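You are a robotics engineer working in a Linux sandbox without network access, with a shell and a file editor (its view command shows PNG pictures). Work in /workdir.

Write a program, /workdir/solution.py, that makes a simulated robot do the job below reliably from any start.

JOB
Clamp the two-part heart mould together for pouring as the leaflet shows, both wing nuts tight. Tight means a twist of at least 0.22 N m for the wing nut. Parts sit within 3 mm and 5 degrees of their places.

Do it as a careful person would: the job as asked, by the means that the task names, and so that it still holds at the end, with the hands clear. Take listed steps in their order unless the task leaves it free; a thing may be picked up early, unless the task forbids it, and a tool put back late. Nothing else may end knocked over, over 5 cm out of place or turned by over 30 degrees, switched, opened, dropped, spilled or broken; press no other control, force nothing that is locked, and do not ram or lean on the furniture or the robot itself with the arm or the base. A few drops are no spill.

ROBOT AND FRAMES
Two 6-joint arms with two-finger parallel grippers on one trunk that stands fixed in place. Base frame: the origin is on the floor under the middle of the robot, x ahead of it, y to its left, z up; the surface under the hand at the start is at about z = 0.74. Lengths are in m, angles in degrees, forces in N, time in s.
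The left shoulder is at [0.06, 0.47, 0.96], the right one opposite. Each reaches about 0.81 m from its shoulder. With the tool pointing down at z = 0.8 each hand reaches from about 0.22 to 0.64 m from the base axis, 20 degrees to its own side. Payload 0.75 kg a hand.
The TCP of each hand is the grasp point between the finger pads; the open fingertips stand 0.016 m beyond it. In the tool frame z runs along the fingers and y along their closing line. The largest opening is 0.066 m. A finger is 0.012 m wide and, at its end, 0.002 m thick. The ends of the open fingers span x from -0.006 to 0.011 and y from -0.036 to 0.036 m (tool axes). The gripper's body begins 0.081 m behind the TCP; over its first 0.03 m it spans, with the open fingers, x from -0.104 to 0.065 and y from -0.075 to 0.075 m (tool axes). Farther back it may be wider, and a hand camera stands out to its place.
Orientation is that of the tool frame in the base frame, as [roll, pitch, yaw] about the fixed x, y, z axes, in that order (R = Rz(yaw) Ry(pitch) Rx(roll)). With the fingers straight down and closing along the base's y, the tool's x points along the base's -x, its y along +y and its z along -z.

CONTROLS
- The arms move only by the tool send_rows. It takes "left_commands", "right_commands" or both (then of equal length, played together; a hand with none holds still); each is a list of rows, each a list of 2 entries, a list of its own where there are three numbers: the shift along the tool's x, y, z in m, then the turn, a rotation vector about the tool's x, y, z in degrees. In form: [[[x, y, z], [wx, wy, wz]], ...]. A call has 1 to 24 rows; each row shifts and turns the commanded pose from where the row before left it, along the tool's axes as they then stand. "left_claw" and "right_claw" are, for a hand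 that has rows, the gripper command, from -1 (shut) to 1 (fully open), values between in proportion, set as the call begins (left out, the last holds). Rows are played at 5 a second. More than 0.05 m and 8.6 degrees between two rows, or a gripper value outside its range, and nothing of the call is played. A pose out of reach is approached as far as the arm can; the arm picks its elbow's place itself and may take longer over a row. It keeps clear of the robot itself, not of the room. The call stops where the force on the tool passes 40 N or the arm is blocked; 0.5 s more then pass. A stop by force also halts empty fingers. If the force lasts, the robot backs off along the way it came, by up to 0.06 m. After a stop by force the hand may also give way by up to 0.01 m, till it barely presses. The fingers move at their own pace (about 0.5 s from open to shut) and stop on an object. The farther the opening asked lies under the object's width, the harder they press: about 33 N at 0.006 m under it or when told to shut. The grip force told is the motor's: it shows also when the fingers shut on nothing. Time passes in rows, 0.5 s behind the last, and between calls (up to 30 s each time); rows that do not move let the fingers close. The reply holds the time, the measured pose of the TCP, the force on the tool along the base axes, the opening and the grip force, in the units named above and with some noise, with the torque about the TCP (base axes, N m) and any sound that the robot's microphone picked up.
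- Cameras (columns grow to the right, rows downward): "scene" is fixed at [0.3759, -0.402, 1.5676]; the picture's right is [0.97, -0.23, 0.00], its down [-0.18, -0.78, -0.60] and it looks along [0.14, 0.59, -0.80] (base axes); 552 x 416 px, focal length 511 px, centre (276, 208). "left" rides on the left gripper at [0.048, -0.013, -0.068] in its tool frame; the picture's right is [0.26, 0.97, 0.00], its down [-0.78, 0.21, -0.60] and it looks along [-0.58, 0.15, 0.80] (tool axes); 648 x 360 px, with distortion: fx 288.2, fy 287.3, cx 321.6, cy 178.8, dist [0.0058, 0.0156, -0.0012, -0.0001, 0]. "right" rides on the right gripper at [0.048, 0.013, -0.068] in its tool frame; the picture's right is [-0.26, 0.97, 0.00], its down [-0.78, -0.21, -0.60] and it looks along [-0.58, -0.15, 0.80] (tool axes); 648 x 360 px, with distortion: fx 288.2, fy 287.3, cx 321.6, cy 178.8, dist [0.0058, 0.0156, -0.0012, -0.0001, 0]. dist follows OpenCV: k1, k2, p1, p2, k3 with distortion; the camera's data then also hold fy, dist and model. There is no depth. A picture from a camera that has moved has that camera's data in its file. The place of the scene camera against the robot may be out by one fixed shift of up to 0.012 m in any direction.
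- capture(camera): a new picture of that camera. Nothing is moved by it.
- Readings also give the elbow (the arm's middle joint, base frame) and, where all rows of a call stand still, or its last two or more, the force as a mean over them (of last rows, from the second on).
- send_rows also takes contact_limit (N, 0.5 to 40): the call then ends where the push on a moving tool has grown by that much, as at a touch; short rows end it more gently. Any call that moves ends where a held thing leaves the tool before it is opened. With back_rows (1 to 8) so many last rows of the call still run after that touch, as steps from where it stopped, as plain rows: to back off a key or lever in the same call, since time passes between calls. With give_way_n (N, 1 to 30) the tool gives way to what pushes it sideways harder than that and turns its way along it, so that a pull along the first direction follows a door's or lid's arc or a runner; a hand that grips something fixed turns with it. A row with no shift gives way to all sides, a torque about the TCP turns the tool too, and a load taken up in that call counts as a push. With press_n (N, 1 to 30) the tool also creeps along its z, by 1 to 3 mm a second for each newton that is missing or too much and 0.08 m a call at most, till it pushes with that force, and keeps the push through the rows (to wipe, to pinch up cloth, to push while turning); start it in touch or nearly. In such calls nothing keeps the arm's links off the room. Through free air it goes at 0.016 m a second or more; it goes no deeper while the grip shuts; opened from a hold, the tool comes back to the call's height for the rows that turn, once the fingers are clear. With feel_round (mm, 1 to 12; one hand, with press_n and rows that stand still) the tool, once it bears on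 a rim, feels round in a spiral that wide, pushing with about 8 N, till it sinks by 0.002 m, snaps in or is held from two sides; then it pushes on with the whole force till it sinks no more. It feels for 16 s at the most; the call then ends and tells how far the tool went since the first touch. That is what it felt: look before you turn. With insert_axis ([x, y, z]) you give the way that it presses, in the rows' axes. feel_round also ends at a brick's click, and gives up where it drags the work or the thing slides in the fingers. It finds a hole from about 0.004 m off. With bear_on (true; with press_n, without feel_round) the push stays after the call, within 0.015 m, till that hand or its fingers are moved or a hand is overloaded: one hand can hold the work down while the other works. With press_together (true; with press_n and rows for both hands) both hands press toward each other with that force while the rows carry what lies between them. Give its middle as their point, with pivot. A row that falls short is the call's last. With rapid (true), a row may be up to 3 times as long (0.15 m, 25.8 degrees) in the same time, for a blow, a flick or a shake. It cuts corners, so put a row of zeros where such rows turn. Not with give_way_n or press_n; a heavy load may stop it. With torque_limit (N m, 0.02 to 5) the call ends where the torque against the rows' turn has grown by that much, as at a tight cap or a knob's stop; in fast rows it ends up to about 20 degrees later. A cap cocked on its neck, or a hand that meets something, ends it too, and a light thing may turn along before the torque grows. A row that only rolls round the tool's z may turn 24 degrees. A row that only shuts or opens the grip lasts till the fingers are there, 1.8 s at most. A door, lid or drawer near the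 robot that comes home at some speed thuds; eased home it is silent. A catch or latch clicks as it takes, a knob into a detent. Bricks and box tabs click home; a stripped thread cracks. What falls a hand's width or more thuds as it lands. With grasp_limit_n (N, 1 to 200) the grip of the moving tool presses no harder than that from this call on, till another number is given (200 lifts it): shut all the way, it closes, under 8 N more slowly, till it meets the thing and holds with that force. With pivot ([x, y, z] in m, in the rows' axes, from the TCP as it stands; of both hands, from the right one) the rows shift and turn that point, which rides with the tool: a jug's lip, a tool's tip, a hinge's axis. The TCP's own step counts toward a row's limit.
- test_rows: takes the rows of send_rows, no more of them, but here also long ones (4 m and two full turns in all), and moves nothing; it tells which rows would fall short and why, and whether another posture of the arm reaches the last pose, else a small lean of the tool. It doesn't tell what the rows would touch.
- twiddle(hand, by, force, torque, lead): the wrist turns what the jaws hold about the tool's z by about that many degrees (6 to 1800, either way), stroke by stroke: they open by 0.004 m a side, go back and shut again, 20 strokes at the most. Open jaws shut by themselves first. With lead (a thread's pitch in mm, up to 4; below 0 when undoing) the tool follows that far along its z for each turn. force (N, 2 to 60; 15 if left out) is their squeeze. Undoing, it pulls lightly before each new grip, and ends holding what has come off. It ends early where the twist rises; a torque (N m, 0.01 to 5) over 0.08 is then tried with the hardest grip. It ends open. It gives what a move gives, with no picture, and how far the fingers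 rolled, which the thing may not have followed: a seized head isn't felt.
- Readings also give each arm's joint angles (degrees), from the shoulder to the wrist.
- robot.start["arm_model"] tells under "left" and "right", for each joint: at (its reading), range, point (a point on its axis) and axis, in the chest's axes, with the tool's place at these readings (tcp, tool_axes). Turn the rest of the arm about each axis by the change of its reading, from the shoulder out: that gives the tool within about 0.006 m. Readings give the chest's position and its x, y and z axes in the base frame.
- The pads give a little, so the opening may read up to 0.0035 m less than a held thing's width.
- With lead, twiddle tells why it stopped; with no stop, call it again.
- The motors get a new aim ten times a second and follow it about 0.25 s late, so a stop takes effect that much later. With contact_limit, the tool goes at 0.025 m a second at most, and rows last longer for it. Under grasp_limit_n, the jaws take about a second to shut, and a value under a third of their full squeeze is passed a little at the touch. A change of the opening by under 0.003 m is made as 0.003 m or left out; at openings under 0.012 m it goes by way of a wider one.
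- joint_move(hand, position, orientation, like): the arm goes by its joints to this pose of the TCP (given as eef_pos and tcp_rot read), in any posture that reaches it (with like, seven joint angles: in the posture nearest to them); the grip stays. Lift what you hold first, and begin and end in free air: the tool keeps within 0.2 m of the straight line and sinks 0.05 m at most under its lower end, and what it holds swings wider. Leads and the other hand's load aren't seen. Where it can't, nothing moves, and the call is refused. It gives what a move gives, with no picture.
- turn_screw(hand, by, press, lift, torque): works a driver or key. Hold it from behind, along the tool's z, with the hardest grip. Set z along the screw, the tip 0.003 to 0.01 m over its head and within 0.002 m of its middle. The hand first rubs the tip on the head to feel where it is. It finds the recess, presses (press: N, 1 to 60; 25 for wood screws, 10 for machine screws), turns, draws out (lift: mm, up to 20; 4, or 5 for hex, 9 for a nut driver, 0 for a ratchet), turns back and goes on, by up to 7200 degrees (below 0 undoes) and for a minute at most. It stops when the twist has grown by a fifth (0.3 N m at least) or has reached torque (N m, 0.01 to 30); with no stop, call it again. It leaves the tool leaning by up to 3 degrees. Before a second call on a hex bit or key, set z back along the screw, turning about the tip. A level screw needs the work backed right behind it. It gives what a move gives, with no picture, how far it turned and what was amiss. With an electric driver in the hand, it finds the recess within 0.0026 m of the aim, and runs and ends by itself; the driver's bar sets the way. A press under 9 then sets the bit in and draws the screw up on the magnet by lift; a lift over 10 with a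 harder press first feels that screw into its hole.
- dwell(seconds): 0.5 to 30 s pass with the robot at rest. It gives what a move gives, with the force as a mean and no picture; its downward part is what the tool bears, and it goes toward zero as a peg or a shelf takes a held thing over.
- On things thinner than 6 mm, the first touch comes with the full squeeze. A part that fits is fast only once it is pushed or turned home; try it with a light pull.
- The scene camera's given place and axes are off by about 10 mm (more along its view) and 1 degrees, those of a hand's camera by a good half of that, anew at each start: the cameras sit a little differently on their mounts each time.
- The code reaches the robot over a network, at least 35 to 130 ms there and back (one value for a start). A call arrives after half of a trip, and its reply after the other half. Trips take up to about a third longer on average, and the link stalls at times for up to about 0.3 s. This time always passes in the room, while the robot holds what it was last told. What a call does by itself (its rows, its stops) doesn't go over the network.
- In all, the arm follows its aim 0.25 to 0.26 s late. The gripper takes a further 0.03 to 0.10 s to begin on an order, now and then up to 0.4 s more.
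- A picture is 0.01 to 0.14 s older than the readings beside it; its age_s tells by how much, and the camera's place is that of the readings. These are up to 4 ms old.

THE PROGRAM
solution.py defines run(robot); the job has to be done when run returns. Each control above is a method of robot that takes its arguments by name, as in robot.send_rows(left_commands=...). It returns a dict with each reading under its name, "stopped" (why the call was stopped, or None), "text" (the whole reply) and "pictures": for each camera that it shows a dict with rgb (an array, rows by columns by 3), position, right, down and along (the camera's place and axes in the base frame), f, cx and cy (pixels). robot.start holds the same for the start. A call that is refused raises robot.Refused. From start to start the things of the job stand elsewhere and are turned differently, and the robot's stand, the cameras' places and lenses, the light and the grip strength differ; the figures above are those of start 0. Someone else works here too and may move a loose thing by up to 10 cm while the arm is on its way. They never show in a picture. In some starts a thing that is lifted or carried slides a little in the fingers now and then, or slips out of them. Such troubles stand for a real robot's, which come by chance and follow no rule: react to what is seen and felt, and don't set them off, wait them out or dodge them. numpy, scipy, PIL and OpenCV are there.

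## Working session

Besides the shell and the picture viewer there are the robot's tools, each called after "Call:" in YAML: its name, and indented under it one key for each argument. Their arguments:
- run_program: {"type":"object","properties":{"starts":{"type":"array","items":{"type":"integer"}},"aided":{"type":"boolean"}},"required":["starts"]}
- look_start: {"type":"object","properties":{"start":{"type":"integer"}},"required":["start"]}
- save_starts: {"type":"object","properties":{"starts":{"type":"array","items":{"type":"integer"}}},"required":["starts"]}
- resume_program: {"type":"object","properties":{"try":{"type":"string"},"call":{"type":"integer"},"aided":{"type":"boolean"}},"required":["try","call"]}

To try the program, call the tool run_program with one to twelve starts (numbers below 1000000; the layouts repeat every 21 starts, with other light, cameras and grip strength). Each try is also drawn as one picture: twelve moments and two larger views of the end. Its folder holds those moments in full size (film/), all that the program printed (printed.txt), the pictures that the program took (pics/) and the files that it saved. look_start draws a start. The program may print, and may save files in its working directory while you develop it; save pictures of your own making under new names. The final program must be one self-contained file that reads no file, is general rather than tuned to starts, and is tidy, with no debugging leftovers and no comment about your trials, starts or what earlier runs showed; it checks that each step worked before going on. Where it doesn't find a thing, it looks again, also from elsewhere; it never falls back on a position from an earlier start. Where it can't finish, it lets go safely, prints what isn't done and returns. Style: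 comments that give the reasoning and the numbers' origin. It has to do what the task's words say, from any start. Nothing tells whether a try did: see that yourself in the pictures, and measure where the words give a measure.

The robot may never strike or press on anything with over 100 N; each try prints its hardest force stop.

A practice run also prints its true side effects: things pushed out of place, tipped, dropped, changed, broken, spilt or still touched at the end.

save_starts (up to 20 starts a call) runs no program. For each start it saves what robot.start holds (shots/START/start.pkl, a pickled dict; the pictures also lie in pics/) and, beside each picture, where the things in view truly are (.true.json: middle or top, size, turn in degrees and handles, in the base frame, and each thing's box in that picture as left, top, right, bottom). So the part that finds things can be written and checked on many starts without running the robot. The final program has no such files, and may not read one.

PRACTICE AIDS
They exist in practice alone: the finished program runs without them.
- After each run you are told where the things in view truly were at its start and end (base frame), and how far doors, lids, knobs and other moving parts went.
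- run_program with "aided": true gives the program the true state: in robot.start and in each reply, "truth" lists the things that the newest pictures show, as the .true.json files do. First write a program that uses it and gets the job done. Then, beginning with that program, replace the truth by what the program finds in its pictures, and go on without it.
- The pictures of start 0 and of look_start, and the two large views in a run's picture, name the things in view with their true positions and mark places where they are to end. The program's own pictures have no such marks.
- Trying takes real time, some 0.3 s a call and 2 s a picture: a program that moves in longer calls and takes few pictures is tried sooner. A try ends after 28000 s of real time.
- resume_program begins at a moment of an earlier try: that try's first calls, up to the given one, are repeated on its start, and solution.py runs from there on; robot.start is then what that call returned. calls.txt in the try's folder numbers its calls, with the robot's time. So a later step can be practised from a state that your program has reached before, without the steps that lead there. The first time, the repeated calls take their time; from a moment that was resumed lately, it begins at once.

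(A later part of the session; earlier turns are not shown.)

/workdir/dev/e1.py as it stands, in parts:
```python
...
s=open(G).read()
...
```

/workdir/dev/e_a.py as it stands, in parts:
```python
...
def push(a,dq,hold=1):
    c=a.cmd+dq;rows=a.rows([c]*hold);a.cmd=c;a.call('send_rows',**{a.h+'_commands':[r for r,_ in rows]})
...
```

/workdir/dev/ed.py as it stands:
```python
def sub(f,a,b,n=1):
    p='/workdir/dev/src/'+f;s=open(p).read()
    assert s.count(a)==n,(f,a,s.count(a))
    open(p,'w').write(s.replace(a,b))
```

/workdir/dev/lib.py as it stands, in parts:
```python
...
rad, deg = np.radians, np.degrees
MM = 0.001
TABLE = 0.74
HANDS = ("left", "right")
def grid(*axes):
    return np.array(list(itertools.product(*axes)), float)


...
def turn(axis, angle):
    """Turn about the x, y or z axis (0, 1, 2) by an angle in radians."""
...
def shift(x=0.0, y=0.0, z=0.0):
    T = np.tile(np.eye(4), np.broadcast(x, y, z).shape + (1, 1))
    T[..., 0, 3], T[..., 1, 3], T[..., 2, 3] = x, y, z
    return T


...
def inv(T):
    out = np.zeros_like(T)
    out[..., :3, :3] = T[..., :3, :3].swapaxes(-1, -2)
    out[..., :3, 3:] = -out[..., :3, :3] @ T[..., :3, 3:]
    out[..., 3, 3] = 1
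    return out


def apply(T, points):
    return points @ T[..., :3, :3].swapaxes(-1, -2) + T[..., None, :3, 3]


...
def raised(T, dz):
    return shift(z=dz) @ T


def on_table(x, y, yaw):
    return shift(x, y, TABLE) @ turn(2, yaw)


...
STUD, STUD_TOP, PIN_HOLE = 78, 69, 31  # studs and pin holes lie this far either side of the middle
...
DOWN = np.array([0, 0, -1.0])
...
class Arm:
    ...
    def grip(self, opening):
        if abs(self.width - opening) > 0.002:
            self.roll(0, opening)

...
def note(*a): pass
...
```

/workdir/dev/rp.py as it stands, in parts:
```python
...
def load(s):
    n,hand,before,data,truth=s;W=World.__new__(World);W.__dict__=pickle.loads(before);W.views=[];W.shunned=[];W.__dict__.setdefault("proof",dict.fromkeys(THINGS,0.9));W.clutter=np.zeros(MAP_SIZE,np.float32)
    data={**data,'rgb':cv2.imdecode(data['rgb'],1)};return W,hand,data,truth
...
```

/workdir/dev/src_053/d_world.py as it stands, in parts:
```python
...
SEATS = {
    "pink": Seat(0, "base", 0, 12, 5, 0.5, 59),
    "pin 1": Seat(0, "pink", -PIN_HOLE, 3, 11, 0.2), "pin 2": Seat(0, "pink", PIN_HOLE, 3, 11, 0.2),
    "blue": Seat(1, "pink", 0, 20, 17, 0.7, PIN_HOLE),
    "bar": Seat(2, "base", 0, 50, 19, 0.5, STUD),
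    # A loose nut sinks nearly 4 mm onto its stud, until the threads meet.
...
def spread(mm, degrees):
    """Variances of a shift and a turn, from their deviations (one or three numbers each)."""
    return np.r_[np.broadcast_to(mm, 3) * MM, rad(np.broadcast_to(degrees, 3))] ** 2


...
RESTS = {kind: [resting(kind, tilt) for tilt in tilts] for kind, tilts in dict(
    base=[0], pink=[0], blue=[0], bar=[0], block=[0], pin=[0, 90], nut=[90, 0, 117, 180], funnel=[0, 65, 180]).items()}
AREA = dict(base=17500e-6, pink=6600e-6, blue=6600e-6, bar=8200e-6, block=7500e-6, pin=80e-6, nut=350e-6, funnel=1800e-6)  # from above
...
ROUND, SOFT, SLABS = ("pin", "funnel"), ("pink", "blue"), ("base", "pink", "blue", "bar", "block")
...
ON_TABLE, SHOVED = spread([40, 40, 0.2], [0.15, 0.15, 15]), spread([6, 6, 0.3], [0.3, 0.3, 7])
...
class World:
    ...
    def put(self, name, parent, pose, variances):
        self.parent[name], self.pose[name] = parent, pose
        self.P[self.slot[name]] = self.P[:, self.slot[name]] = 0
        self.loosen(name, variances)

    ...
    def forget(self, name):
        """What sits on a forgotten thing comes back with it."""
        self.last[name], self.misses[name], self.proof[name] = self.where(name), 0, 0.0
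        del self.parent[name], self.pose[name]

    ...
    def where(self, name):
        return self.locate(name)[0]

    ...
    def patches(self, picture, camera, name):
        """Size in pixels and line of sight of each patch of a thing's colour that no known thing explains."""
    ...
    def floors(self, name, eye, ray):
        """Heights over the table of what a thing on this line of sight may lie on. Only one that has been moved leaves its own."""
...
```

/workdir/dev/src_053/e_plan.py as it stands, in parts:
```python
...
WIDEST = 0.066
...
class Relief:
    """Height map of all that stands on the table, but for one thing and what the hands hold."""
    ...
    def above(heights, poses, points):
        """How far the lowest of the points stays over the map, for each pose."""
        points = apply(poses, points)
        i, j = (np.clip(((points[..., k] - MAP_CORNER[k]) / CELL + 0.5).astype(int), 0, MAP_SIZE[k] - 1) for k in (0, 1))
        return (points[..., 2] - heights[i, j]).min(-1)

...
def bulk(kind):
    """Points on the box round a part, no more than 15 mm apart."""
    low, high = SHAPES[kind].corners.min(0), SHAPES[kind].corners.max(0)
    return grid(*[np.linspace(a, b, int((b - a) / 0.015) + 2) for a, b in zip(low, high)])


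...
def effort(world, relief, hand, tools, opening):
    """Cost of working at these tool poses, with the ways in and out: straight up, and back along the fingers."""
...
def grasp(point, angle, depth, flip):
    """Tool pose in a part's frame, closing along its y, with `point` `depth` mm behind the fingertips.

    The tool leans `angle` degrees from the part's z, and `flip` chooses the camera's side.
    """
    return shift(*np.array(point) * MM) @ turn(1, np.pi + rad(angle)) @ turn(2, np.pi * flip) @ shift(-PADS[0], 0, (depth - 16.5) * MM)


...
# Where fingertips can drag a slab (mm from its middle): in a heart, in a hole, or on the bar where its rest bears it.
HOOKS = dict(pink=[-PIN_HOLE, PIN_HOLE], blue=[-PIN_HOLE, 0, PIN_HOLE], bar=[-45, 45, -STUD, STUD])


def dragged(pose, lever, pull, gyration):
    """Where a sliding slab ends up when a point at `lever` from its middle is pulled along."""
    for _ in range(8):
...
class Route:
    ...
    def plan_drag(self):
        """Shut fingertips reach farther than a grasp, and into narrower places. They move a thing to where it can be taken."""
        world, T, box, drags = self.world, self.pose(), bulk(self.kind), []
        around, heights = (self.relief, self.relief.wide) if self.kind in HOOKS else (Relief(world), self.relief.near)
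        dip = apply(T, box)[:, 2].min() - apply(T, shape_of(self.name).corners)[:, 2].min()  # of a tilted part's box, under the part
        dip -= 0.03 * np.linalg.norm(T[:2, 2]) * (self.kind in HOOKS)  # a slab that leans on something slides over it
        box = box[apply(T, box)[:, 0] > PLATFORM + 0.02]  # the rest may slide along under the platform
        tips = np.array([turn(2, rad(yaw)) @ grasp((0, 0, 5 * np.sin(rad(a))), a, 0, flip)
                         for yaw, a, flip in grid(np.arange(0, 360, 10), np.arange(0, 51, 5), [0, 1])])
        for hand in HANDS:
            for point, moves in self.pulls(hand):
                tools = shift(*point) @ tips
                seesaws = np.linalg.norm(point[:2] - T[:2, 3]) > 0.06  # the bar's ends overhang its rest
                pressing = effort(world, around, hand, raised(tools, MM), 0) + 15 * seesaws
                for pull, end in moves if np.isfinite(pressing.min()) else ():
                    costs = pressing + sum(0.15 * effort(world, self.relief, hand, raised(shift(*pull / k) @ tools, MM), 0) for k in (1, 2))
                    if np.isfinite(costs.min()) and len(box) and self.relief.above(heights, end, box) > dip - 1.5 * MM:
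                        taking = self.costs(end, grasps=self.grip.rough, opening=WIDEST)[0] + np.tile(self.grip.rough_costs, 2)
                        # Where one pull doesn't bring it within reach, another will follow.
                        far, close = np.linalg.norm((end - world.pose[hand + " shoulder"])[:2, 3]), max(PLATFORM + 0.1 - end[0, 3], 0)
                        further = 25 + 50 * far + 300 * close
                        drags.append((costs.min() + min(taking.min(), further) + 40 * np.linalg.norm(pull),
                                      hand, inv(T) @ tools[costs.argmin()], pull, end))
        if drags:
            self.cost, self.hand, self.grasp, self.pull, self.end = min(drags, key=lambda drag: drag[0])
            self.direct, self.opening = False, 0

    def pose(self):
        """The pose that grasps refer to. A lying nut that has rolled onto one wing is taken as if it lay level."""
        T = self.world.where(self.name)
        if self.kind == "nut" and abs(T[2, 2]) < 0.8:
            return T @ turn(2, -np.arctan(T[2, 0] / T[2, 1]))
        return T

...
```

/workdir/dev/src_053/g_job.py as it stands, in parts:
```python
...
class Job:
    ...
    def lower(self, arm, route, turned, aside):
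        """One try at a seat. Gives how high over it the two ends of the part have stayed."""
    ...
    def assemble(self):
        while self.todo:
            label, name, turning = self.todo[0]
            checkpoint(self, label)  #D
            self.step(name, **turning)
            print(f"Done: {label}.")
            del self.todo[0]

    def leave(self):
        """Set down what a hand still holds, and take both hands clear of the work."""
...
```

```bash
cd /workdir; sed -n 220,240p solution.py; sed -n 444,503p solution.py; sed -n 1000,1090p solution.py; cat dev/mk.py dev/wrap.py dev/final.py; diff -rq dev/src dev/src_053
```

```text
         for xs, ys in [([60, 63], [-32, 32]), ([30, 60], [29, 32]), ([30, 60], [-29, -32])]]
STUDS = [lathe([(3.8, 12), (3.8, STUD_TOP - 1), (2.9, STUD_TOP)], s * STUD) for s in (-1, 1)]
RAILS = [grid([44 * s, 56 * s], [-30, 30], [2.5, 12]) for s in (-1, 1)]
SHAPES = {
    # The studs and the plate's sides mirror what is round them, so only its top face is an outline.
    "base": Shape("grey", [(V, None) for V in [slab(194, 90, 0.3, 0, 12)] + FENCE + STUDS],
                  [(loop(rounded(194, 90, 0.3, 12)), OUTLINE, 90)], middle=12),
    # The pin holes begin on the floor of the hearts, 6 mm under the top.
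    "pink": Shape("pink", [(slab(118, 56, 3.5, 0, 20), OUTLINE)], [hole(3.14, 14, s * PIN_HOLE, 45) for s in (-1, 1)], 10),
    "blue": Shape("blue", [(slab(118, 56, 3.4, 0, 18), OUTLINE)],
                  [hole(3.64, 18, s * PIN_HOLE) for s in (-1, 1)] + [hole(6.27, 18)], 9),
    "bar": Shape("brown", [(slab(188, 44, 6.5, 0, 8), OUTLINE)], [hole(4.63, 8, s * STUD) for s in (-1, 1)] + [hole(7.08, 8)], 4),
    "block": Shape("tan", [(slab(150, 50, 4.4, 0, 20), OUTLINE)], middle=10),
    "rest": Shape(None, [(V, None) for V in [slab(130, 60, 1, 0, 2.5)] + RAILS], middle=6),  # the bar starts out on it
    "pin": Shape("brass", [(lathe([(2, 0), (3, 1), (3, 33), (2, 34)]), OUTLINE)], [(loop(ring(2, 34)), SHEEN, 80)], 17),
    "nut": Shape("grey", [(V, MIRROR) for V in (lathe([(8.3, 0), (6.85, 9.25)]), wing(-1), wing(1))], middle=10),
    "funnel": Shape("orange", [(lathe([(6.5, 15), (24, 40), (24, 50)]), OUTLINE), (lathe([(5.5, 0), (5.5, 15)]), OUTLINE)],
                    [hole(21.8, 50), hole(3.8, 12.5, within=24)], 30),
}


class Sighting:
    """A shape's pose in a picture, fitted to its edges under a prior (expected, spread)."""

    def __init__(self, picture, shape, expected, spread, others=(), start=None, reaches=(3, 2)):
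        self.pose = expected if start is None else start
        self.count = self.hits = self.support = self.in_view = self.surprise = 0
        for reach in reaches:
            points, normals, kinds, visible = contour(shape, self.pose, picture, others)
            if visible.sum() < 8:
                self.count = self.hits = self.support = 0
                return
            points, normals, kinds = points[visible], normals[visible], kinds[visible]
            pixels = picture.project(apply(self.pose, points))
            offset, found = find_edges(picture, shape.colour, pixels, normals, kinds, reach)
            edges = pixels + offset[:, None] * normals
            scale, swell = max(0.3 * reach, 0.5), 0.0
            for _ in range(4):
                seen = apply(self.pose, points)
                error = ((edges - picture.project(seen)) * normals).sum(1)
                slope = normals * picture.f / seen[:, 2:]
                slope = np.c_[slope, -(slope * seen[:, :2]).sum(1) / seen[:, 2]]
                J = np.c_[slope, np.cross(seen - self.pose[:3, 3], slope)]
                # Neighbouring edge points err together, so each counts as if it were good to a pixel.
                weight = found / (1 + ((error - swell) / scale) ** 2) / max(1, scale**2)
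                # Glare or shadow swells all edges alike, by some 0.25 px. That must not pass for depth.
                total, mean = weight.sum() + 0.25**-2, weight @ J
                self.information = J.T @ (J * weight[:, None]) - np.outer(mean, mean) / total
                self.pull = J.T @ (weight * error) - mean * (weight @ error) / total
                off = difference(self.pose, expected)
                goal = spread @ np.linalg.solve(np.eye(6) + self.information @ spread, self.pull + self.information @ off)
                self.pose, self.pull = nudged(expected, goal), self.pull - self.information @ (goal - off)
                error = error - J @ (goal - off)
                swell = weight @ error / total
        match = found * np.exp(-0.5 * ((error - swell) / 0.8) ** 2)
        self.count, self.hits, self.in_view = len(match), match.sum(), visible.mean()
        self.support = self.hits / self.count
        self.surprise = goal @ self.pull

    def trusted(self):
        return self.support > 0.45 and self.hits > 14 and self.surprise < 30

    def score(self):
        return self.support * self.in_view**0.5


def outline_scores(picture, shape, poses, blur, others=(), against=None):
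    """For poses near the first: the share of its outline that has the right colours on both sides."""
    points, normals, kinds, visible = contour(shape, poses[0], picture, others, count=70)
    use = np.isin(kinds, (OUTLINE, MIRROR)) & (visible if against is None else True)
    if use.sum() < 4:
        return np.zeros(len(poses))
    pixels, across = picture.project(apply(poses, points[use])), normals[use] * 1.3 * blur
    own = picture.blurred(shape.colour, blur)
    outside = picture.sample(picture.blurred(against, blur), pixels + across)
    if against is None:
        outside -= picture.sample(own, pixels + across)
    return (picture.sample(own, pixels - across) * outside).mean(1)


# ---------------------------------------------------------------- what is known of the world


def finger_points(opening):
    """Points all over both fingers, in the tool's frame."""
    points = []
    for z in (16.5, 11, 5, -2, -10, -19, -29, -40, -52, -65):
        back, front = np.interp(z, [-60, -39.5, 16.5], [-28, -22, -1.8]), np.interp(z, [-50, -24.5, 16.5], [22, 16.3, 8.2])
        outer = np.interp(z, [-70, -24.5, 16.5], [42, 19.7, 2])
        points.append(grid(np.linspace(back, front, 3), np.linspace(0, outer, 2 if z > -15 else 3), [z]))
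    return np.vstack([finger(np.vstack(points), side, opening) for side in (-1, 1)]) * MM


# The gripper's rail, the box on one side of it, the camera on the other, and the wrist.
BODY = np.vstack([grid([-28, 0, 28], np.linspace(-75, 75, 8), [-78]),
                  grid([-104, -84, -64, -44], [-24, 0, 24], [-81]), grid([-104], [-24, 0, 24], [-105, -130]),
                  grid([40, 64], [-28, -10, 10, 28], [-56]), grid([66], [-28, 0, 28], [-80, -105]),
                  grid([-45, 0, 45], [-45, 0, 45], [-140, -200])]) * MM


class Relief:
    """Height map of all that stands on the table, but for one thing and what the hands hold."""

    def __init__(self, world, without=None):
        heights = world.clutter.copy()
        for name in world.things():
            if name != without and world.parent[name] not in HANDS:
                for V, _ in shape_of(name).pieces:
                    points, mask = apply(world.where(name), V), np.zeros(MAP_SIZE, np.float32)
                    cells = np.round((points[:, :2] - MAP_CORNER) / CELL).astype(np.int32)[:, ::-1]
                    cv2.fillConvexPoly(mask, cv2.convexHull(cells), points[:, 2].max() - TABLE)
                    heights = np.maximum(heights, mask)
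        # Widened, so that nothing slips between the points that stand for the hand.
        self.near, self.wide = (TABLE + cv2.dilate(heights, cv2.getStructuringElement(cv2.MORPH_ELLIPSE, (k, k))) for k in (5, 15))

    @staticmethod
    def above(heights, poses, points):
        """How far the lowest of the points stays over the map, for each pose."""
        points = apply(poses, points)
        i, j = (np.clip(((points[..., k] - MAP_CORNER[k]) / CELL + 0.5).astype(int), 0, MAP_SIZE[k] - 1) for k in (0, 1))
        return (points[..., 2] - heights[i, j]).min(-1)

    def gap(self, tools, opening):
        """Room under a hand at work: the fingers may come close, the body keeps 8 mm more."""
        return np.minimum(self.above(self.near, tools, finger_points(opening)), self.above(self.wide, tools, BODY) - 0.008)

    def gap_in_passing(self, tools, opening, load):
        return self.above(self.wide, tools, np.vstack([finger_points(opening), BODY, load]))


def bulk(kind):
    """Points on the box round a part, no more than 15 mm apart."""
    low, high = SHAPES[kind].corners.min(0), SHAPES[kind].corners.max(0)
    return grid(*[np.linspace(a, b, int((b - a) / 0.015) + 2) for a, b in zip(low, high)])


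def strain(world, hand, tools):
    """Cost of the arm's posture; infinite where it is out of reach or near a joint's end.

    Close to full stretch the tool's height wanders by millimetres, and with the wrist nearly
    straight its first and last joints swing wildly.
    """
    q, reach = world.joints_for(hand, tools)
    _, shoulder, elbow, roll, bend, spin = np.moveaxis(deg(q), -1, 0)
    possible = ((reach < 0.597) & (shoulder < 66) & (elbow < 155) & (np.abs(roll) < 105)
                & (bend > 14) & (bend < 121) & (np.abs(spin) < 167))
    excess = [(reach - 0.54) / 0.025, np.abs(roll) / 70, (35 - bend) / 15, (bend - 105) / 15, (np.abs(spin) - 150) / 15]
    shunned = sum(8 * np.exp(-(np.abs(q - other).max(-1) / rad(15)) ** 2) for h, other in world.shunned if h == hand)
    return np.where(possible, sum(np.maximum(x, 0) ** 2 for x in excess) + shunned, np.inf)


def lean(tools):
    return deg(np.arccos(np.clip(-tools[..., 2, 2], -1, 1)))


def batches(items, size):
    """The items some at a time, which keeps the arrays small."""
    return [items[k:k + size] for k in range(0, len(items), size)]


def effort(world, relief, hand, tools, opening):
    """Cost of working at these tool poses, with the ways in and out: straight up, and back along the fingers."""
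    cost = strain(world, hand, tools) + (lean(tools) / 28) ** 2
    for away in (lambda T: raised(T, 0.04), lambda T: T @ shift(z=-0.05)):
        ok = np.isfinite(cost)
        cost[ok] += 0.2 * strain(world, hand, away(tools[ok]))
    for back in (0, 0.015, 0.03):
        for part in batches(np.flatnonzero(np.isfinite(cost)), 1000):
            cost[part] += np.where(relief.gap(tools[part] @ shift(z=-back), opening) < -0.2 * MM, np.inf, 0)
    return cost


#!/usr/bin/env python3
# mk.py [stop=label] [resume=run:call] [extra=file]
import sys,glob,base64
o=dict(a.split('=',1) for a in sys.argv[1:])
src=''.join(open(f).read() for f in sorted(glob.glob('/workdir/dev/src/*.py')))
open('/workdir/dev/lib.py','w').write(src+'\ndef note(*a): pass\ndef checkpoint(*a): pass\n')
res=None
if 'resume' in o:
    run,call=o['resume'].split(':');res=base64.b64encode(open(glob.glob(f'/workdir/runs/{run}*')[0]+f'/cp_{call}.pkl','rb').read()).decode()
open('/workdir/solution.py','w').write(src+open('/workdir/dev/wrap.py').read()+(open(o['extra']).read() if 'extra' in o else '')+f"\nSTOP_AT={o.get('stop')!r}\nRESUME={res!r}\nMAXTR={o.get('tr',4)}\nMAXN={o.get('n',1400)}\n")


# ---- development wrapper
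import pickle, time, traceback, base64, copy, zlib
np.set_printoptions(precision=2, suppress=True, linewidth=200)
OUT = open('out.txt', 'w'); DEV = dict(n=0, t=0, truth={}, log=[], sees=[], t0=time.time())
NAME = {'clamp base': 'base', 'pink mould half': 'pink', 'blue mould half': 'blue', 'clamp bar': 'bar', 'parts block': 'block', 'pouring funnel': 'funnel', 'wing nut': 'nut', 'core pin': 'pin'}
CEN = dict(base=34.5, pink=10, blue=9, bar=4, block=10, funnel=25, nut=10.5, pin=17)
def note(*a):
    _note(*a)
    if a and a[0]=='TROUBLE':
        DEV['tr']=DEV.get('tr',0)+1
        if DEV['tr']>MAXTR: raise KeyboardInterrupt
    if DEV['n']>MAXN and a[0]!='END': raise KeyboardInterrupt
def _note(*a): print(f"{DEV['n']:4d}", *[[round(float(x), 2) for x in v] if isinstance(v, list) and v and isinstance(v[0], float) else v for v in a], file=OUT, flush=True)
def state(job):
    views, job.world.views = job.world.views, []; pic = job.world.__dict__.pop('picture', None)
    s = dict(job={k: (None if k == 'route' else v) for k, v in job.__dict__.items() if k not in ('arms', 'world')}, world=job.world.__dict__, n=DEV['n'],
             arms={h: {k: ({a: b for a, b in v.items() if a not in ('pictures', 'truth', 'arm_model')} if k == 'reply' else v) for k, v in a.__dict__.items() if k not in ('robot', 'world')} for h, a in job.arms.items()})
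    s = pickle.dumps(s); job.world.views = views; return zlib.compress(s)
def checkpoint(job, label):
    note('=====', label, f"t={DEV['t']} real={time.time() - DEV['t0']:.0f}"); open(f"cp_{DEV['n']}.pkl", 'wb').write(state(job))
    if label == STOP_AT: raise KeyboardInterrupt
class Rec:
    def __init__(s, robot): s.r = robot; s.start = robot.start; s.Refused = robot.Refused
    def __getattr__(s, name):
        def f(**k):
            rep = getattr(s.r, name)(**k); DEV['n'] += 1; DEV['t'] = rep.get('t', DEV['t'])
            if 'truth' in rep and name == 'capture': DEV['truth'] = rep['truth']
            ex = [l for l in rep['text'].split('\n') if not l.startswith(('t:', 'left_', 'right_', 'chest', 'left j', 'right j', 'taken', 'stopped', 'stops so far'))]
            if ex: note('  TEXT', ex)
            DEV['log'].append((DEV['n'], name, k, {a: b for a, b in rep.items() if a not in ('pictures', 'text')}))
            return rep
        return f
def errors(W, names):
    out = {}
    for n in names:
        k = kind_of(n); C = [t for t in DEV['truth'] if NAME.get(t['name']) == k]
        if not C or not W.knows(n): continue
        T = W.where(n); c = apply(T, np.array([[0, 0, CEN[k] * MM]]))[0]; t = min(C, key=lambda t: np.linalg.norm(c - t['centre']))
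        out[n] = np.r_[(c - t['centre']) * 1e3, 0 if k in ROUND else (deg(np.arctan2(T[1, 0], T[0, 0])) - t['yaw'] + 90) % 180 - 90, deg(np.arccos(min(T[2, 2], 1))) - t['tilt']]
    return out
_see = World.see
def see(W, hand, data, survey=False):
    before = pickle.dumps({k: v for k, v in W.__dict__.items() if k not in ('views', 'bare', 'viewed', 'clutter', 'picture')})
    shown = _see(W, hand, data, survey); pic = W.picture; n = DEV['n']
    DEV['sees'].append((n, hand, before, {**data, 'rgb': cv2.imencode('.png', data['rgb'])[1]}, DEV['truth']))
    sc = 1.5; im = cv2.resize(np.clip(pic.rgb[..., ::-1] * (.6 + .4 * pic.clear[..., None]), 0, 255).astype(np.uint8), None, fx=sc, fy=sc, interpolation=cv2.INTER_CUBIC)
    for m, s in pic.sightings.items():
        if s.count:
            for u, w in zip(*s.marks): cv2.circle(im, tuple(np.round(((u + .5) * sc - .5) * 8).astype(int)), 7, (0, 255, 0) if w > .5 else (0, 0, 255), -1, cv2.LINE_AA, 3)
            u = s.marks[0].mean(0) * sc; cv2.putText(im, f'{m} {s.support:.2f}', (int(u[0]) - 20, int(u[1]) - 15), 0, .6, (0, 255, 255) if s.trusted() else (0, 0, 255), 2)
    cv2.putText(im, f'{n} {hand}', (4, 22), 0, .8, (255, 255, 255), 2); cv2.imwrite(f'v{n:04d}.jpg', im, [cv2.IMWRITE_JPEG_QUALITY, 88])
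    E = errors(W, shown); F = (W.watched, SEATS[W.watched].host) if W.watched else ()
    note('  see', hand[0], ' '.join(f"{m}{'' if s.trusted() else '!'}{'^' if W.parent.get(m) in HANDS else ''}:{s.support:.2f}/{s.count}" + (str(E[m].round(1)) if m in E and (m in F or np.abs(E[m][:3]).max() > 12) else '') for m, s in pic.sightings.items() if s.count and (m in F or survey or not s.trusted() and s.count > 30)))
    return shown
World.see = see
def run(robot):
    r = Rec(robot)
    try:
        if RESUME is None: job = Job(r)
        else:
            s = pickle.loads(zlib.decompress(base64.b64decode(RESUME))); job = Job.__new__(Job); job.__dict__ = s['job']; job.world = World.__new__(World); job.world.__dict__ = s['world']; job.arms = {}; DEV['n'] = s['n']
            for h in HANDS: a = job.arms[h] = Arm.__new__(Arm); a.__dict__ = s['arms'][h]; a.robot, a.world = r, job.world
        MAIN(job)
    except KeyboardInterrupt: pass
    except Exception: note(traceback.format_exc()); print(traceback.format_exc()[-300:])
    finally:
        note('END', f"t={DEV['t']} real={time.time() - DEV['t0']:.0f}"); pickle.dump(DEV['log'], open('log.pkl', 'wb')); pickle.dump(DEV['sees'], open('sees.pkl', 'wb'))
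def MAIN(job):
    try: job.assemble()
    except Unfinished as e: note('UNFINISHED', e); print('UNFINISHED', e)
    job.leave()
Picture.keep_only = lambda p, colour: p.__dict__.update(colours={colour: p.colours[colour]}, cache={})
#!/usr/bin/env python3
import glob,ast,re,collections
src=open('/workdir/dev/header.txt').read()+''.join(l for f in sorted(glob.glob('/workdir/dev/src/*.py')) for l in open(f) if not l.rstrip().endswith('#D'))
open('/workdir/solution.py','w').write(src)
t=ast.parse(src)
loads=collections.Counter(n.id for n in ast.walk(t) if isinstance(n,ast.Name) and isinstance(n.ctx,ast.Load))
attrs=collections.Counter(n.attr for n in ast.walk(t) if isinstance(n,ast.Attribute) and isinstance(n.ctx,ast.Load))
for n in ast.walk(t):
    if isinstance(n,(ast.FunctionDef,ast.ClassDef)) and not loads[n.name] and not attrs[n.name] and n.name not in('run','__init__'): print('unused def',n.name)
    if isinstance(n,ast.Attribute) and isinstance(n.ctx,ast.Store) and not attrs[n.attr]: print('unused attr',n.attr,n.lineno)
    if isinstance(n,ast.Name) and isinstance(n.ctx,ast.Store) and not loads[n.id] and n.id!='_': print('unused name',n.id,n.lineno)
    if isinstance(n,ast.FunctionDef):
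        L={m.id for m in ast.walk(n) if isinstance(m,ast.Name) and isinstance(m.ctx,ast.Load)}
        S={m.id for m in ast.walk(n) if isinstance(m,ast.Name) and isinstance(m.ctx,ast.Store)}|{a.arg for a in n.args.args}
        if S-L-{'_','self'}: print('unused local',n.name,S-L-{'_','self'})
import builtins
defined={n.id for n in ast.walk(t) if isinstance(n,ast.Name) and isinstance(n.ctx,ast.Store)}|{n.name for n in ast.walk(t) if isinstance(n,(ast.FunctionDef,ast.ClassDef,ast.ExceptHandler))}|{a.arg for a in ast.walk(t) if isinstance(a,ast.arg)}|{(a.asname or a.name) for a in ast.walk(t) if isinstance(a,ast.alias)}|set(dir(builtins))
print('undefined',set(loads)-defined)
L=src.split('\n');print(len(L),'lines; longest',max(map(len,L)),'; >140:',[i+1 for i,l in enumerate(L) if len(l)>140])
for i,l in enumerate(L):
    if re.search(r'#D|note\(|truth|\btrial|\bstarts?\b.*\d|earlier run|open\(|pickle',l) and ('#' in l or 'note' in l or 'open(' in l or 'truth' in l): print(i+1,l)
```

```bash
cd /workdir/dev; cp -r src src_054; cat ed.py; grep -n "def disturbance" -A12 src/d_world.py; grep -n "def put" -A5 src/d_world.py; sed -n 576,597p ../solution.py; grep -n "def lying" -A24 src/d_world.py; grep -n "def plan(" -A18 src/g_job.py; cat header.txt; cat x_drop1.py; cat rs.py
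```

```text
def sub(f,a,b,n=1):
    p='/workdir/dev/src/'+f;s=open(p).read()
    assert s.count(a)==n,(f,a,s.count(a))
    open(p,'w').write(s.replace(a,b))
102:    def disturbance(self, name, variances):
103-        """Covariance of a shift and a turn.
104-
105-        A held thing turns about the pads. As a nut turns, it rolls on the table, or sinks on its stud.
106-        """
107-        A, variances = np.eye(6), variances * np.ones(6)
108-        if name in THINGS and self.parent[name] in HANDS:
109-            A[:3, 3:] = np.cross(np.eye(3), self.pose[name][:3, 3] - PADS).T
110-        A[2, 5] += self.on_stud(name) * PITCH / (2 * np.pi)
111-        roll = np.r_[0, 0, 0, self.pose[name][:2, 2], 0] * (name in NUTS and self.parent[name] is None)
112-        return A * variances @ A.T + 4 * variances[5] * np.outer(roll, roll)
113-
114-    def loosen(self, name, variances):
97:    def put(self, name, parent, pose, variances):
98-        self.parent[name], self.pose[name] = parent, pose
99-        self.P[self.slot[name]] = self.P[:, self.slot[name]] = 0
100-        self.loosen(name, variances)
101-
102-    def disturbance(self, name, variances):
    def __init__(self, shoulders, mounts):
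        names = [f"{hand}{part}" for hand in HANDS for part in (" shoulder", " joints", "", " camera")] + list(THINGS)
        self.slot = {name: slice(6 * k, 6 * k + 6) for k, name in enumerate(names)}
        self.P = np.zeros((6 * len(names),) * 2)
        self.parent, self.pose = {}, {}
        self.q, self.offsets = {h: np.zeros(6) for h in HANDS}, {h: np.zeros(6) for h in HANDS}
        self.opening, self.table_colour = dict.fromkeys(HANDS, 0.066), dict.fromkeys(HANDS)
        self.calibrated = []
        self.watched = None  # the thing being worked on, which is likelier than the others to have moved
        self.doubted = []  # (kind, place) where a closer look has not shown a thing; twice rules the place out
        self.shunned = []  # (hand, joint angles) of postures that have led to trouble
        self.misses, self.last = dict.fromkeys(THINGS, 0), {}  # pictures that lacked a thing; where a lost one was
        self.proof = dict.fromkeys(THINGS, 0.0)  # how well the best picture has borne each thing out
        self.views, self.clutter = [], np.zeros(MAP_SIZE, np.float32)
        self.viewed, self.bare = np.zeros(MAP_SIZE, bool), np.zeros(MAP_SIZE, bool)
        for hand in HANDS:
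            self.put(hand + " shoulder", None, shoulders[hand], SHOULDER_ERROR)
            self.put(hand + " joints", hand + " shoulder", np.eye(4), JOINT_ERROR)
            self.put(hand, hand + " joints", np.eye(4), SLACK)
            self.put(hand + " camera", hand, mounts[hand], MOUNT_ERROR)

    def put(self, name, parent, pose, variances):
453:    def lying(self, picture, camera, name):
454-        """The likeliest ways in which a thing may lie at the unexplained patches of its colour."""
455-        kind, shape, eye, guesses = kind_of(name), shape_of(name), self.where(camera), []
456-        for area, ray in self.patches(picture, camera, name):
457-            for floor, rest in itertools.product(self.floors(name, eye[:3, 3], ray), RESTS[kind]):
458-                upright = rest[2, 2] ** 2 > 0.99
459-                height = apply(rest, shape.middle[None])[0, 2] * (1 + (upright and kind == "pin"))  # only a pin's top has its colour
460-                depth = (TABLE + floor + height - eye[2, 3]) / ray[2]
461-                place, pixel = (eye[:3, 3] + depth * ray)[:2], depth / picture.f[0]
462-                if not 0.3 < area * pixel**2 / AREA[kind] < 3.5 or self.ruled_out(name, place):
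463-                    continue
464-                blur = np.clip(round(AREA[kind] ** 0.5 / pixel / 13), 1, 6)
465-                places = place + grid(*[[0, -1, 1, -2, 2, -3, 3]] * 2) * 1.3 * blur * pixel
466-                for yaw in [0] if upright and kind in ROUND else np.arange(0, 180 if upright else 360, 7.5 if upright else 15):
467-                    poses = on_table(*places.T, rad(yaw)) @ raised(rest, floor)
468-                    scores = outline_scores(picture, shape, inv(eye) @ poses, blur, against=None if floor else "table")
469-                    guesses.append((scores.max() * (1 if rest is RESTS[kind][0] else 0.85), floor, poses[scores.argmax()]))
470-        # What has fallen onto something may lean on it.
471-        return [(None, pose, ON_TABLE / [64, 64, 1, 1, 1, 9] + LEANING * (name in self.last and (floor > 0 or name == "bar")))
472-                for score, floor, pose in sorted(guesses, key=lambda guess: -guess[0])[:4] if score > 0.2]
473-
474-    def discover(self, picture, camera, name):
475-        """Search a picture for a thing. The base is sought by the slab on top of it."""
476-        best, before, face = None, self.state(), self.stack()[-1] if name == "base" else name
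477-        for parent, pose, variances in self.perches(name) + self.lying(picture, camera, face):
311:    def plan(self, name):
312-        """A route for a part. Where no grasp gets at it, a neighbour is put aside, or else the part is dragged."""
313-        world = self.world
314-        route, outline = Route(world, name, self.place_of(name)), apply(world.where(name), bulk(kind_of(name)))
315-        for other in SEATS if np.isinf(route.cost) else ():
316-            if other != name and world.knows(other) and world.parent[other] is None:
317-                apart = np.linalg.norm((apply(world.where(other), bulk(kind_of(other)))[:, None] - outline)[..., :2], axis=2).min()
318-                if apart < 0.022 and (aside := Route(world, other, world.where(other))).cost < DEAR:
319-                    return aside
320-        # A rough grasp swings a slab round, which could take its far end under the platform.
321-        cramped = route.rough and route.kind in HOOKS and outline[:, 0].min() < PLATFORM + 0.02
322-        dear = DEAR_FOR_SLABS + 2 * self.drags.count(name) if route.kind in HOOKS else DEAR
323-        if cramped or route.cost > dear and (route.kind in HOOKS or world.parent[name] is None):
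324-            route.plan_drag()
325-        return route
326-
327-    def pick(self, name):
328-        self.route = route = self.plan(name)
329-        name = self.world.watched = route.name
"""Clamp the two-part heart mould together as its leaflet shows.

The order is: pink half into the base's fence, both core pins, blue half, bar, both wing nuts, funnel.

The arms' readings are off by millimetres and degrees, more than the parts' play allows. So one Kalman
filter holds the poses of all parts together with the errors of both arms and their cameras, and it is
fed by fitting the parts' edges to the hand cameras' pictures. A planner chooses hand and grasp from a
height map of the table, and sets a part down on the way where one grip won't do. Each step is checked
by a picture, and whatever has slipped, moved or stuck is sought again and fitted anew.
"""


_travel = Arm.travel
def travel(arm, goal):
    name = arm.world.held(arm.hand)
    if name and name in DEV['plan']:
        mode = DEV['plan'].pop(name); goto = arm.goto; legs = []
        arm.goto = legs.append; _travel(arm, goal); del arm.goto
        pts = [arm.q] + legs; L = np.cumsum([0] + [np.linalg.norm((arm.world.tool_at(arm.hand, a) - arm.world.tool_at(arm.hand, b))[:3, 3]) for a, b in zip(pts, pts[1:])])
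        s = mode * L[-1]
        for k in range(1, len(pts)):
            if L[k] <= s: arm.goto(pts[k])
            else:
                arm.goto(pts[k - 1] + (pts[k] - pts[k - 1]) * (s - L[k - 1]) / (L[k] - L[k - 1])); break
        note("DROP", name, round(mode, 2), arm.world.where(name)[:3, 3].round(3) * 1000)
        arm.roll(0, min(arm.width + 0.01, WIDEST)); arm.call("dwell", seconds=0.5); arm.roll(0, 0)
        raise Trouble("the held thing left the tool (test)")
    _travel(arm, goal)
Arm.travel = travel
def MAIN(job):
    rng = np.random.default_rng(int(abs(job.arms['left'].q[0]) * 1e6))
    names = ["pink", "pin 1", "pin 2", "blue", "bar", "nut 1", "nut 2", "funnel"]; p = np.array([1, .7, .7, 1.5, 2, 1, 1, 1.5])
    DEV['plan'] = {str(n): rng.uniform(0.05, 1.0) for n in rng.choice(names, 3, False, p / p.sum())}
    first = next(iter(DEV['plan'].items()))
    if round(first[1], 4) not in (0.7641, 0.5326, 0.8090, 0.7991): DEV['plan'] = dict([first])
    note("PLAN", DEV['plan'])
    try: job.assemble()
    except Unfinished as e: note('UNFINISHED', e); print('UNFINISHED', e)
    job.leave()
# rs.py run name half n0 n n ...: replay sees from n0 (state carried on), show crops round a thing
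from rp import *
import sys,lib
lib.note=lambda *a:print('   ',*a)
NAME = {'clamp base': 'base', 'pink mould half': 'pink', 'blue mould half': 'blue', 'clamp bar': 'bar', 'parts block': 'block', 'pouring funnel': 'funnel', 'wing nut': 'nut', 'core pin': 'pin'}
CEN = dict(base=34.5, pink=10, blue=9, bar=4, block=10, funnel=25, nut=10.5, pin=17)
def err(W,n,truth):
    k=kind_of(n);C=[t for t in truth if NAME.get(t['name'])==k]
    if not C or not W.knows(n): return ''
    T=W.where(n);c=apply(T,np.array([[0,0,CEN[k]*MM]]))[0];t=min(C,key=lambda t:np.linalg.norm(c-t['centre']))
    return str(np.r_[(c-t['centre'])*1e3,deg(np.arccos(min(T[2,2],1)))-t['tilt']].round(1))
def replay(run,name,half,ns,carry=True,quiet=False):
    S=sees(run);W=None;ims=[]
    for n in ns:
        W1,hand,data,truth=load(S[n])
        if W is None or not carry: W=W1
        else:
            for h in HANDS: W.moved(h,W1.q[h])
            W.opening=W1.opening
        shown=W.see(hand,data);p=W.picture
        print(n,hand[0],*[f"{m}{'' if s.trusted() else '!'}:{s.support:.2f}/{s.count}/{s.surprise:.0f}{err(W,m,truth)}" for m,s in p.sightings.items() if s.count and (not quiet or m==name)])
        if not W.knows(name): continue
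        T=W.relative(hand+' camera',name)[0];u=p.project(apply(T,shape_of(name).middle[None]))[0].round().astype(int)
        u=np.clip(u,[half,half],[648-half,360-half]);im=overlay(p,[(W.shape(name),T,(0,0,255))],(u[0]-half,u[1]-half,u[0]+half,u[1]+half),130/half)
        cv2.putText(im,str(n),(2,14),0,.5,(255,255,255),1);ims.append(cv2.resize(im,(260,260)))
    return ims
if __name__=='__main__':
    montage(replay(sys.argv[1],sys.argv[2],int(sys.argv[3]),[int(a) for a in sys.argv[4:]]),'/workdir/view/a.png',6,1)
```

```bash
cd /workdir/dev; grep -n "def plan_drag" -B1 -A8 src/e_plan.py; grep -n "^RESTS" -B1 -A2 src/d_world.py; grep -n "def floors" -A14 src/d_world.py; grep -n "def pick" -A20 src/g_job.py; cat rp.py
cat > p54.py <<'E'
from ed import sub
sub('d_world.py','base=[0], pink=[0], blue=[0], bar=[0], block=[0],','base=[0], pink=[0], blue=[0], bar=[0, 90], block=[0],')
sub('d_world.py','''        for area, ray in self.patches(picture, camera, name):
            for floor, rest in itertools.product(self.floors(name, eye[:3, 3], ray), RESTS[kind]):
                upright''','''        for area, ray in self.patches(picture, camera, name):
            ways = list(itertools.product(self.floors(name, eye[:3, 3], ray), RESTS[kind]))
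            if name == "bar":  # only a fall leaves it on edge, and then it may bridge from the mould to something lower
                ways = ways[::2] + (ways[1::2] + [(30 * MM, RESTS[kind][1])]) * (name in self.last)
            for floor, rest in ways:
                upright''')
sub('d_world.py','''                for yaw in [0] if upright and kind in ROUND else np.arange(0, 180 if upright else 360, 7.5 if upright else 15):
''','''                yaws = np.arange(0, 180, 7.5) if upright or name in SLABS else np.arange(0, 360, 15)
                for yaw in [0] if upright and kind in ROUND else yaws:
''')
sub('e_plan.py','''        tips = np.array([turn(2, rad(yaw)) @ grasp((0, 0, 5 * np.sin(rad(a))), a, 0, flip)
                         for yaw, a, flip in grid(np.arange(0, 360, 10), np.arange(0, 51, 5), [0, 1])])
''','')
sub('e_plan.py','tools = shift(*point) @ tips','tools = shift(*point) @ TIPS')
sub('e_plan.py','''bar=[-45, 45, -STUD, STUD])
''','''bar=[-45, 45, -STUD, STUD])
# All the ways to set shut fingertips on a point.
TIPS = np.array([turn(2, rad(yaw)) @ grasp((0, 0, 5 * np.sin(rad(a))), a, 0, flip)
                 for yaw, a, flip in grid(np.arange(0, 360, 10), np.arange(0, 51, 5), [0, 1])])
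''')
sub('e_plan.py','''    def pose(self):
''','''    def plan_topple(self):
        """A bar on edge offers no width to grasp. Shut fingertips push it over at its upper edge, to the side that is lower."""
        world, T, pushes = self.world, self.pose(), []
        around, box = Relief(world), bulk(self.kind)
        for hand, x, side in itertools.product(HANDS, (0, -35, 35, -70, 70), (-1, 1)):
            way, edge = side * np.r_[T[:2, 2], 0], apply(T, np.array([[x, 22 * np.sign(T[2, 1]), 4]]) * MM)[0]
            tools, pull = shift(*edge - 0.022 * way + 0.004 * DOWN) @ TIPS, 0.058 * way
            costs = effort(world, around, hand, tools, 0) + sum(
                0.15 * effort(world, self.relief, hand, raised(shift(*pull / k) @ tools, -0.008), 0) for k in (1, 2))
            end = raised(on_table(*(T[:3, 3] + 0.03 * way)[:2], np.arctan2(T[1, 0], T[0, 0])), T[2, 3] - TABLE - 22 * MM)
            rise = max(-self.relief.above(self.relief.near, end, box), 0)
            pushes.append((costs.min() + (x / 35) ** 2 + 200 * rise + 2 * way[0], hand, inv(T) @ tools[costs.argmin()], pull, end))
        self.cost, self.hand, self.grasp, self.pull, self.end = min(pushes, key=lambda push: push[0])
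        self.direct, self.opening = False, 0

    def pose(self):
''')
sub('g_job.py','''        for other in SEATS if np.isinf(route.cost) else ():
''','''        if name == "bar" and np.isinf(route.cost) and abs(world.where(name)[2, 2]) < 0.5:
            route.plan_topple()
            return route
        for other in SEATS if np.isinf(route.cost) else ():
''')
E
python3 p54.py
cat > x_edge.py <<'E'


def MAIN(job):
    W = job.world
    W.put("base", None, on_table(.514, .022, rad(-102)), ON_TABLE / [25, 25, 1, 1, 1, 25])
    for n in ("pink", "pin 1", "pin 2", "blue"): W.put(n, SEATS[n].host, SEATS[n].pose, spread(.5, .5))
    W.put("bar", None, raised(on_table(.53, -.11, rad(-85)), .06), ON_TABLE); W.forget("bar")
    W.put("rest", None, on_table(.647, -.066, rad(-75)), spread(3, 2))
    job.todo = job.todo[4:]
    job.arms["right"].grip(WIDEST)
    try: job.assemble()
    except Unfinished as e: note('UNFINISHED', e); print('UNFINISHED', e)
    job.leave()
E
grep -n "checkpoint" src/*.py; grep -n "^STEPS" -A8 src/g_job.py; ./mk.py extra=x_edge.py "stop=lay the bar on" tr=6 n=400; python3 -c "import lib"
```

```text
229-
230:    def plan_drag(self):
231-        """Shut fingertips reach farther than a grasp, and into narrower places. They move a thing to where it can be taken."""
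232-        world, T, box, drags = self.world, self.pose(), bulk(self.kind), []
233-        around, heights = (self.relief, self.relief.wide) if self.kind in HOOKS else (Relief(world), self.relief.near)
234-        dip = apply(T, box)[:, 2].min() - apply(T, shape_of(self.name).corners)[:, 2].min()  # of a tilted part's box, under the part
235-        dip -= 0.03 * np.linalg.norm(T[:2, 2]) * (self.kind in HOOKS)  # a slab that leans on something slides over it
236-        box = box[apply(T, box)[:, 0] > PLATFORM + 0.02]  # the rest may slide along under the platform
237-        tips = np.array([turn(2, rad(yaw)) @ grasp((0, 0, 5 * np.sin(rad(a))), a, 0, flip)
238-                         for yaw, a, flip in grid(np.arange(0, 360, 10), np.arange(0, 51, 5), [0, 1])])
43-# The ways in which a part can lie: as it is used, on its side, or upside down.
44:RESTS = {kind: [resting(kind, tilt) for tilt in tilts] for kind, tilts in dict(
45-    base=[0], pink=[0], blue=[0], bar=[0], block=[0], pin=[0, 90], nut=[90, 0, 117, 180], funnel=[0, 65, 180]).items()}
46-AREA = dict(base=17500e-6, pink=6600e-6, blue=6600e-6, bar=8200e-6, block=7500e-6, pin=80e-6, nut=350e-6, funnel=1800e-6)  # from above
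427:    def floors(self, name, eye, ray):
428-        """Heights over the table of what a thing on this line of sight may lie on. Only one that has been moved leaves its own."""
429-        if name in self.stack()[1:]:
430-            return [dict(pink=12, blue=32, bar=50)[name] * MM]
431-        heights = [12 * MM * (name == "bar")]
432-        if name in self.last:
433-            heights += [0.0] * (name == "bar")
434-            for other in filter(self.knows, (*SLABS, "rest")):
435-                T, V = self.where(other), shape_of(other).pieces[0][0]
436-                top = apply(T, V)[:, 2].max()
437-                point = apply(inv(T), (eye + (top - eye[2]) / ray[2] * ray)[None])[0]
438-                if (np.abs(point[:2]) < V[:, :2].max(0) + 0.01).all():
439-                    heights += [top - TABLE] + [top - TABLE - 6 * MM] * (other == "pink")  # in a heart
440-        return heights
441-
327:    def pick(self, name):
328-        self.route = route = self.plan(name)
329-        name = self.world.watched = route.name
330-        note("route", name, route.hand, round(route.cost, 1), route.rough, (route.grasp[:3, 3] / MM).round(), lean(route.grasp).round())  #D
331-        if not np.isfinite(route.cost):
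332-            self.world.doubt(name)
333-            raise Trouble(f"{name} is out of reach")
334-        arm = self.use(route.hand)
335-        if name not in PINS + NUTS and route.direct:
336-            # A large part in the hand hides its place, so the empty hand looks at it first, from the posture it will have there.
337-            arm.travel(raised(route.best_turn(route.goals, route.grasp)[0] @ route.grasp, 0.085))
338-            arm.look()
339-        if route.pull is None:
340-            self.take(arm, route)
341-            self.inspect(arm, route)
342-        else:
343-            self.drag(arm, route)
344-
345-    def carrying(self):
346-        return self.route is not None and self.world.held(self.route.hand) is not None
347-
# offline replay helpers
from lib import *
import pickle,glob
from montage import montage
np.set_printoptions(precision=2,suppress=True,linewidth=200)
def sees(run): return {s[0]:s for s in pickle.load(open(glob.glob(f'/workdir/runs/{run}')[0]+'/sees.pkl','rb'))}
def load(s):
    n,hand,before,data,truth=s;W=World.__new__(World);W.__dict__=pickle.loads(before);W.views=[];W.shunned=[];W.__dict__.setdefault("proof",dict.fromkeys(THINGS,0.9));W.clutter=np.zeros(MAP_SIZE,np.float32)
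    data={**data,'rgb':cv2.imdecode(data['rgb'],1)};return W,hand,data,truth
def picture(W,hand,data):
    p=Picture(data,W.table_colour[hand]);p.hide_fingers(inv(W.pose[hand+' camera']),W.opening[hand]);return p
def overlay(p,items,box=None,sc=3):
    x0,y0,x1,y1=box or (0,0,648,360)
    im=cv2.resize(np.clip(p.rgb[y0:y1,x0:x1,::-1],0,255).astype(np.uint8),None,fx=sc,fy=sc,interpolation=cv2.INTER_CUBIC)
    for shape,T,col in items:
        P,N,K,V=contour(shape,T,p)
        for u in p.project(apply(T,P))[V]: cv2.circle(im,tuple(np.round(((u-[x0,y0]+.5)*sc-.5)*8).astype(int)),8,col,-1,cv2.LINE_AA,3)
    return im
src/g_job.py:525:            checkpoint(self, label)  #D
16:STEPS = [("lay the pink half in the fence", "pink", {}), ("set the first pin", "pin 1", {}), ("set the second pin", "pin 2", {}),
17-         ("lay the blue half on", "blue", {}), ("lay the bar on", "bar", {}),
18-         ("run the first nut down", "nut 1", dict(gap=0.6 * MM)), ("run the second nut down", "nut 2", dict(lag=SNUG)),
19-         ("tighten the first nut", "nut 1", dict(lag=TIGHT)), ("tighten the second nut", "nut 2", dict(lag=TIGHT)),
20-         ("set the funnel in", "funnel", {})]
21-# A route that costs more has the arm at the ends of its range. A slab is then held by a corner, from which it squirts away.
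22-DEAR, DEAR_FOR_SLABS = 30, 23
23-SIDE = dict(left=1, right=-1)
24-# x, y, z, yaw and pitch of the left hand for pictures of its half of the table. The right hand mirrors them.
```

```bash
cd /workdir/dev; sed -n 520,528p src/g_job.py; ./mk.py extra=x_edge.py "stop=run the first nut down" tr=6 n=400
```

```text
        raise Unfinished(f"{name} can't be fitted")

    def assemble(self):
        while self.todo:
            label, name, turning = self.todo[0]
            checkpoint(self, label)  #D
            self.step(name, **turning)
            print(f"Done: {label}.")
            del self.todo[0]
```

Call:
resume_program:
  try: "054_start1021"
  call: 376
  aided: true

```text
start 1021: the program ran to its end; ended at 353 s after 0 calls; force stops 0; side effects: none; picture: runs/055_start1021/film.png
truly, at the start (base frame, m): clamp base middle [0.514, 0.022, 0.774], turned -102.0 degrees; pink mould half middle [0.45, 0.191, 0.75], turned 10.0 degrees; core pin middle [0.529, -0.233, 0.765], turned -87.0 degrees; core pin middle [0.531, -0.273, 0.765], turned -87.0 degrees; blue mould half middle [0.596, 0.22, 0.749], turned 99.0 degrees; clamp bar middle [0.647, -0.066, 0.756], turned -75.0 degrees; pouring funnel middle [0.365, -0.132, 0.765], turned 170.0 degrees; wing nut middle [0.599, -0.305, 0.748], turned -99.0 degrees; wing nut middle [0.451, -0.209, 0.748], turned 173.0 degrees; parts block middle [0.531, -0.278, 0.75], turned -87.0 degrees; clamp bar rest middle [0.647, -0.066, 0.746], turned -75.0 degrees; cottage ridge beam middle [0.514, 0.36, 0.746], turned -90.0 degrees
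truly, at the end (base frame, m): clamp base middle [0.514, 0.022, 0.774], turned -102.0 degrees; pink mould half middle [0.514, 0.023, 0.762], turned 79.0 degrees; core pin middle [0.508, -0.008, 0.772], turned -155.0 degrees; core pin middle [0.52, 0.053, 0.772], turned -160.0 degrees; blue mould half middle [0.513, 0.023, 0.781], turned 79.0 degrees; clamp bar middle [0.509, -0.132, 0.795], turned -88.0 degrees; pouring funnel middle [0.365, -0.132, 0.765], turned 170.0 degrees; wing nut middle [0.599, -0.305, 0.748], turned -99.0 degrees; wing nut middle [0.451, -0.209, 0.748], turned 173.0 degrees; clamp bar rest middle [0.625, -0.066, 0.746], turned -88.0 degrees; parts block middle [0.529, -0.278, 0.75], turned -86.0 degrees; heart mould leaflet middle [0.822, -0.03, 0.873], turned -93.0 degrees; cottage roof slab middle [0.514, 0.433, 0.754], turned 90.0 degrees; cottage ridge beam middle [0.514, 0.36, 0.746], turned -90.0 degrees; cottage roof slab middle [0.514, 0.512, 0.754], turned -90.0 degrees; cottage base middle [0.519, 0.647, 0.752], turned -90.0 degrees
 h) for h in HANDS}, {h: mount_of(robot.start, h) for h in HANDS})
                                                                            ~~~~~~~~^^^^^^^^^^^^^^^^
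  File "solution.py", line 1381, in mount_of
    data = start["pictures"][hand]
           ~~~~~~~~~~~~~~~~~^^^^^^
KeyError: 'left'
```

```bash
cd /workdir/dev; grep -n "def shoulder_of" -A10 src/f_arm.py; cat >> x_edge.py <<'E'
def _init(s, robot):
    s.r = robot; s.Refused = robot.Refused
    s.start = {**robot.start, "pictures": {h: robot.capture(camera=h)["pictures"][h] for h in HANDS}}
    s.start.setdefault("arm_model", ARM_MODEL)
Rec.__init__ = _init
E
ls ../shots | tr '\n' ' '
```

```text
20:def shoulder_of(start, hand):
21-    return shift(*np.round(np.add(start["arm_model"][hand]["point"][1], start["chest position"]), 3))
22-
23-
24-def mount_of(start, hand):
25-    data = start["pictures"][hand]
26-    axes = Rotation.from_matrix(np.c_[data["right"], data["down"], data["along"]]).as_matrix()
27-    return inv(tool_reading(start, hand)) @ frame(data["position"], axes)
28-
29-
30-def across(way, length):
0 1 10 11 12 13 14 15 16 17 18 19 2 20 21 22 23 24 25 26 269 27 28 29 3 30 31 32 33 34 35 36 37 38 39 4 40 5 6 7 8 9 
```

Call:
save_starts:
  starts: [1021]

```text
shots/1021: start.pkl, pics/000_scene.true.json, pics/000_right.true.json, pics/000_left.true.json
```

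```bash
cd /workdir/dev; python3 - <<'E'
import pickle,numpy as np
s=pickle.load(open('/workdir/shots/1021/start.pkl','rb'))
am={h:{'point':np.asarray(s['arm_model'][h]['point']).tolist()} for h in('left','right')}
open('x_edge.py','a').write(f"ARM_MODEL = {am!r}\n")
E
./mk.py extra=x_edge.py "stop=run the first nut down" tr=6 n=400; tail -5 ../solution.py | cut -c1-200
```

```text
STOP_AT='run the first nut down'
RESUME=None
MAXTR=6
MAXN=400
```

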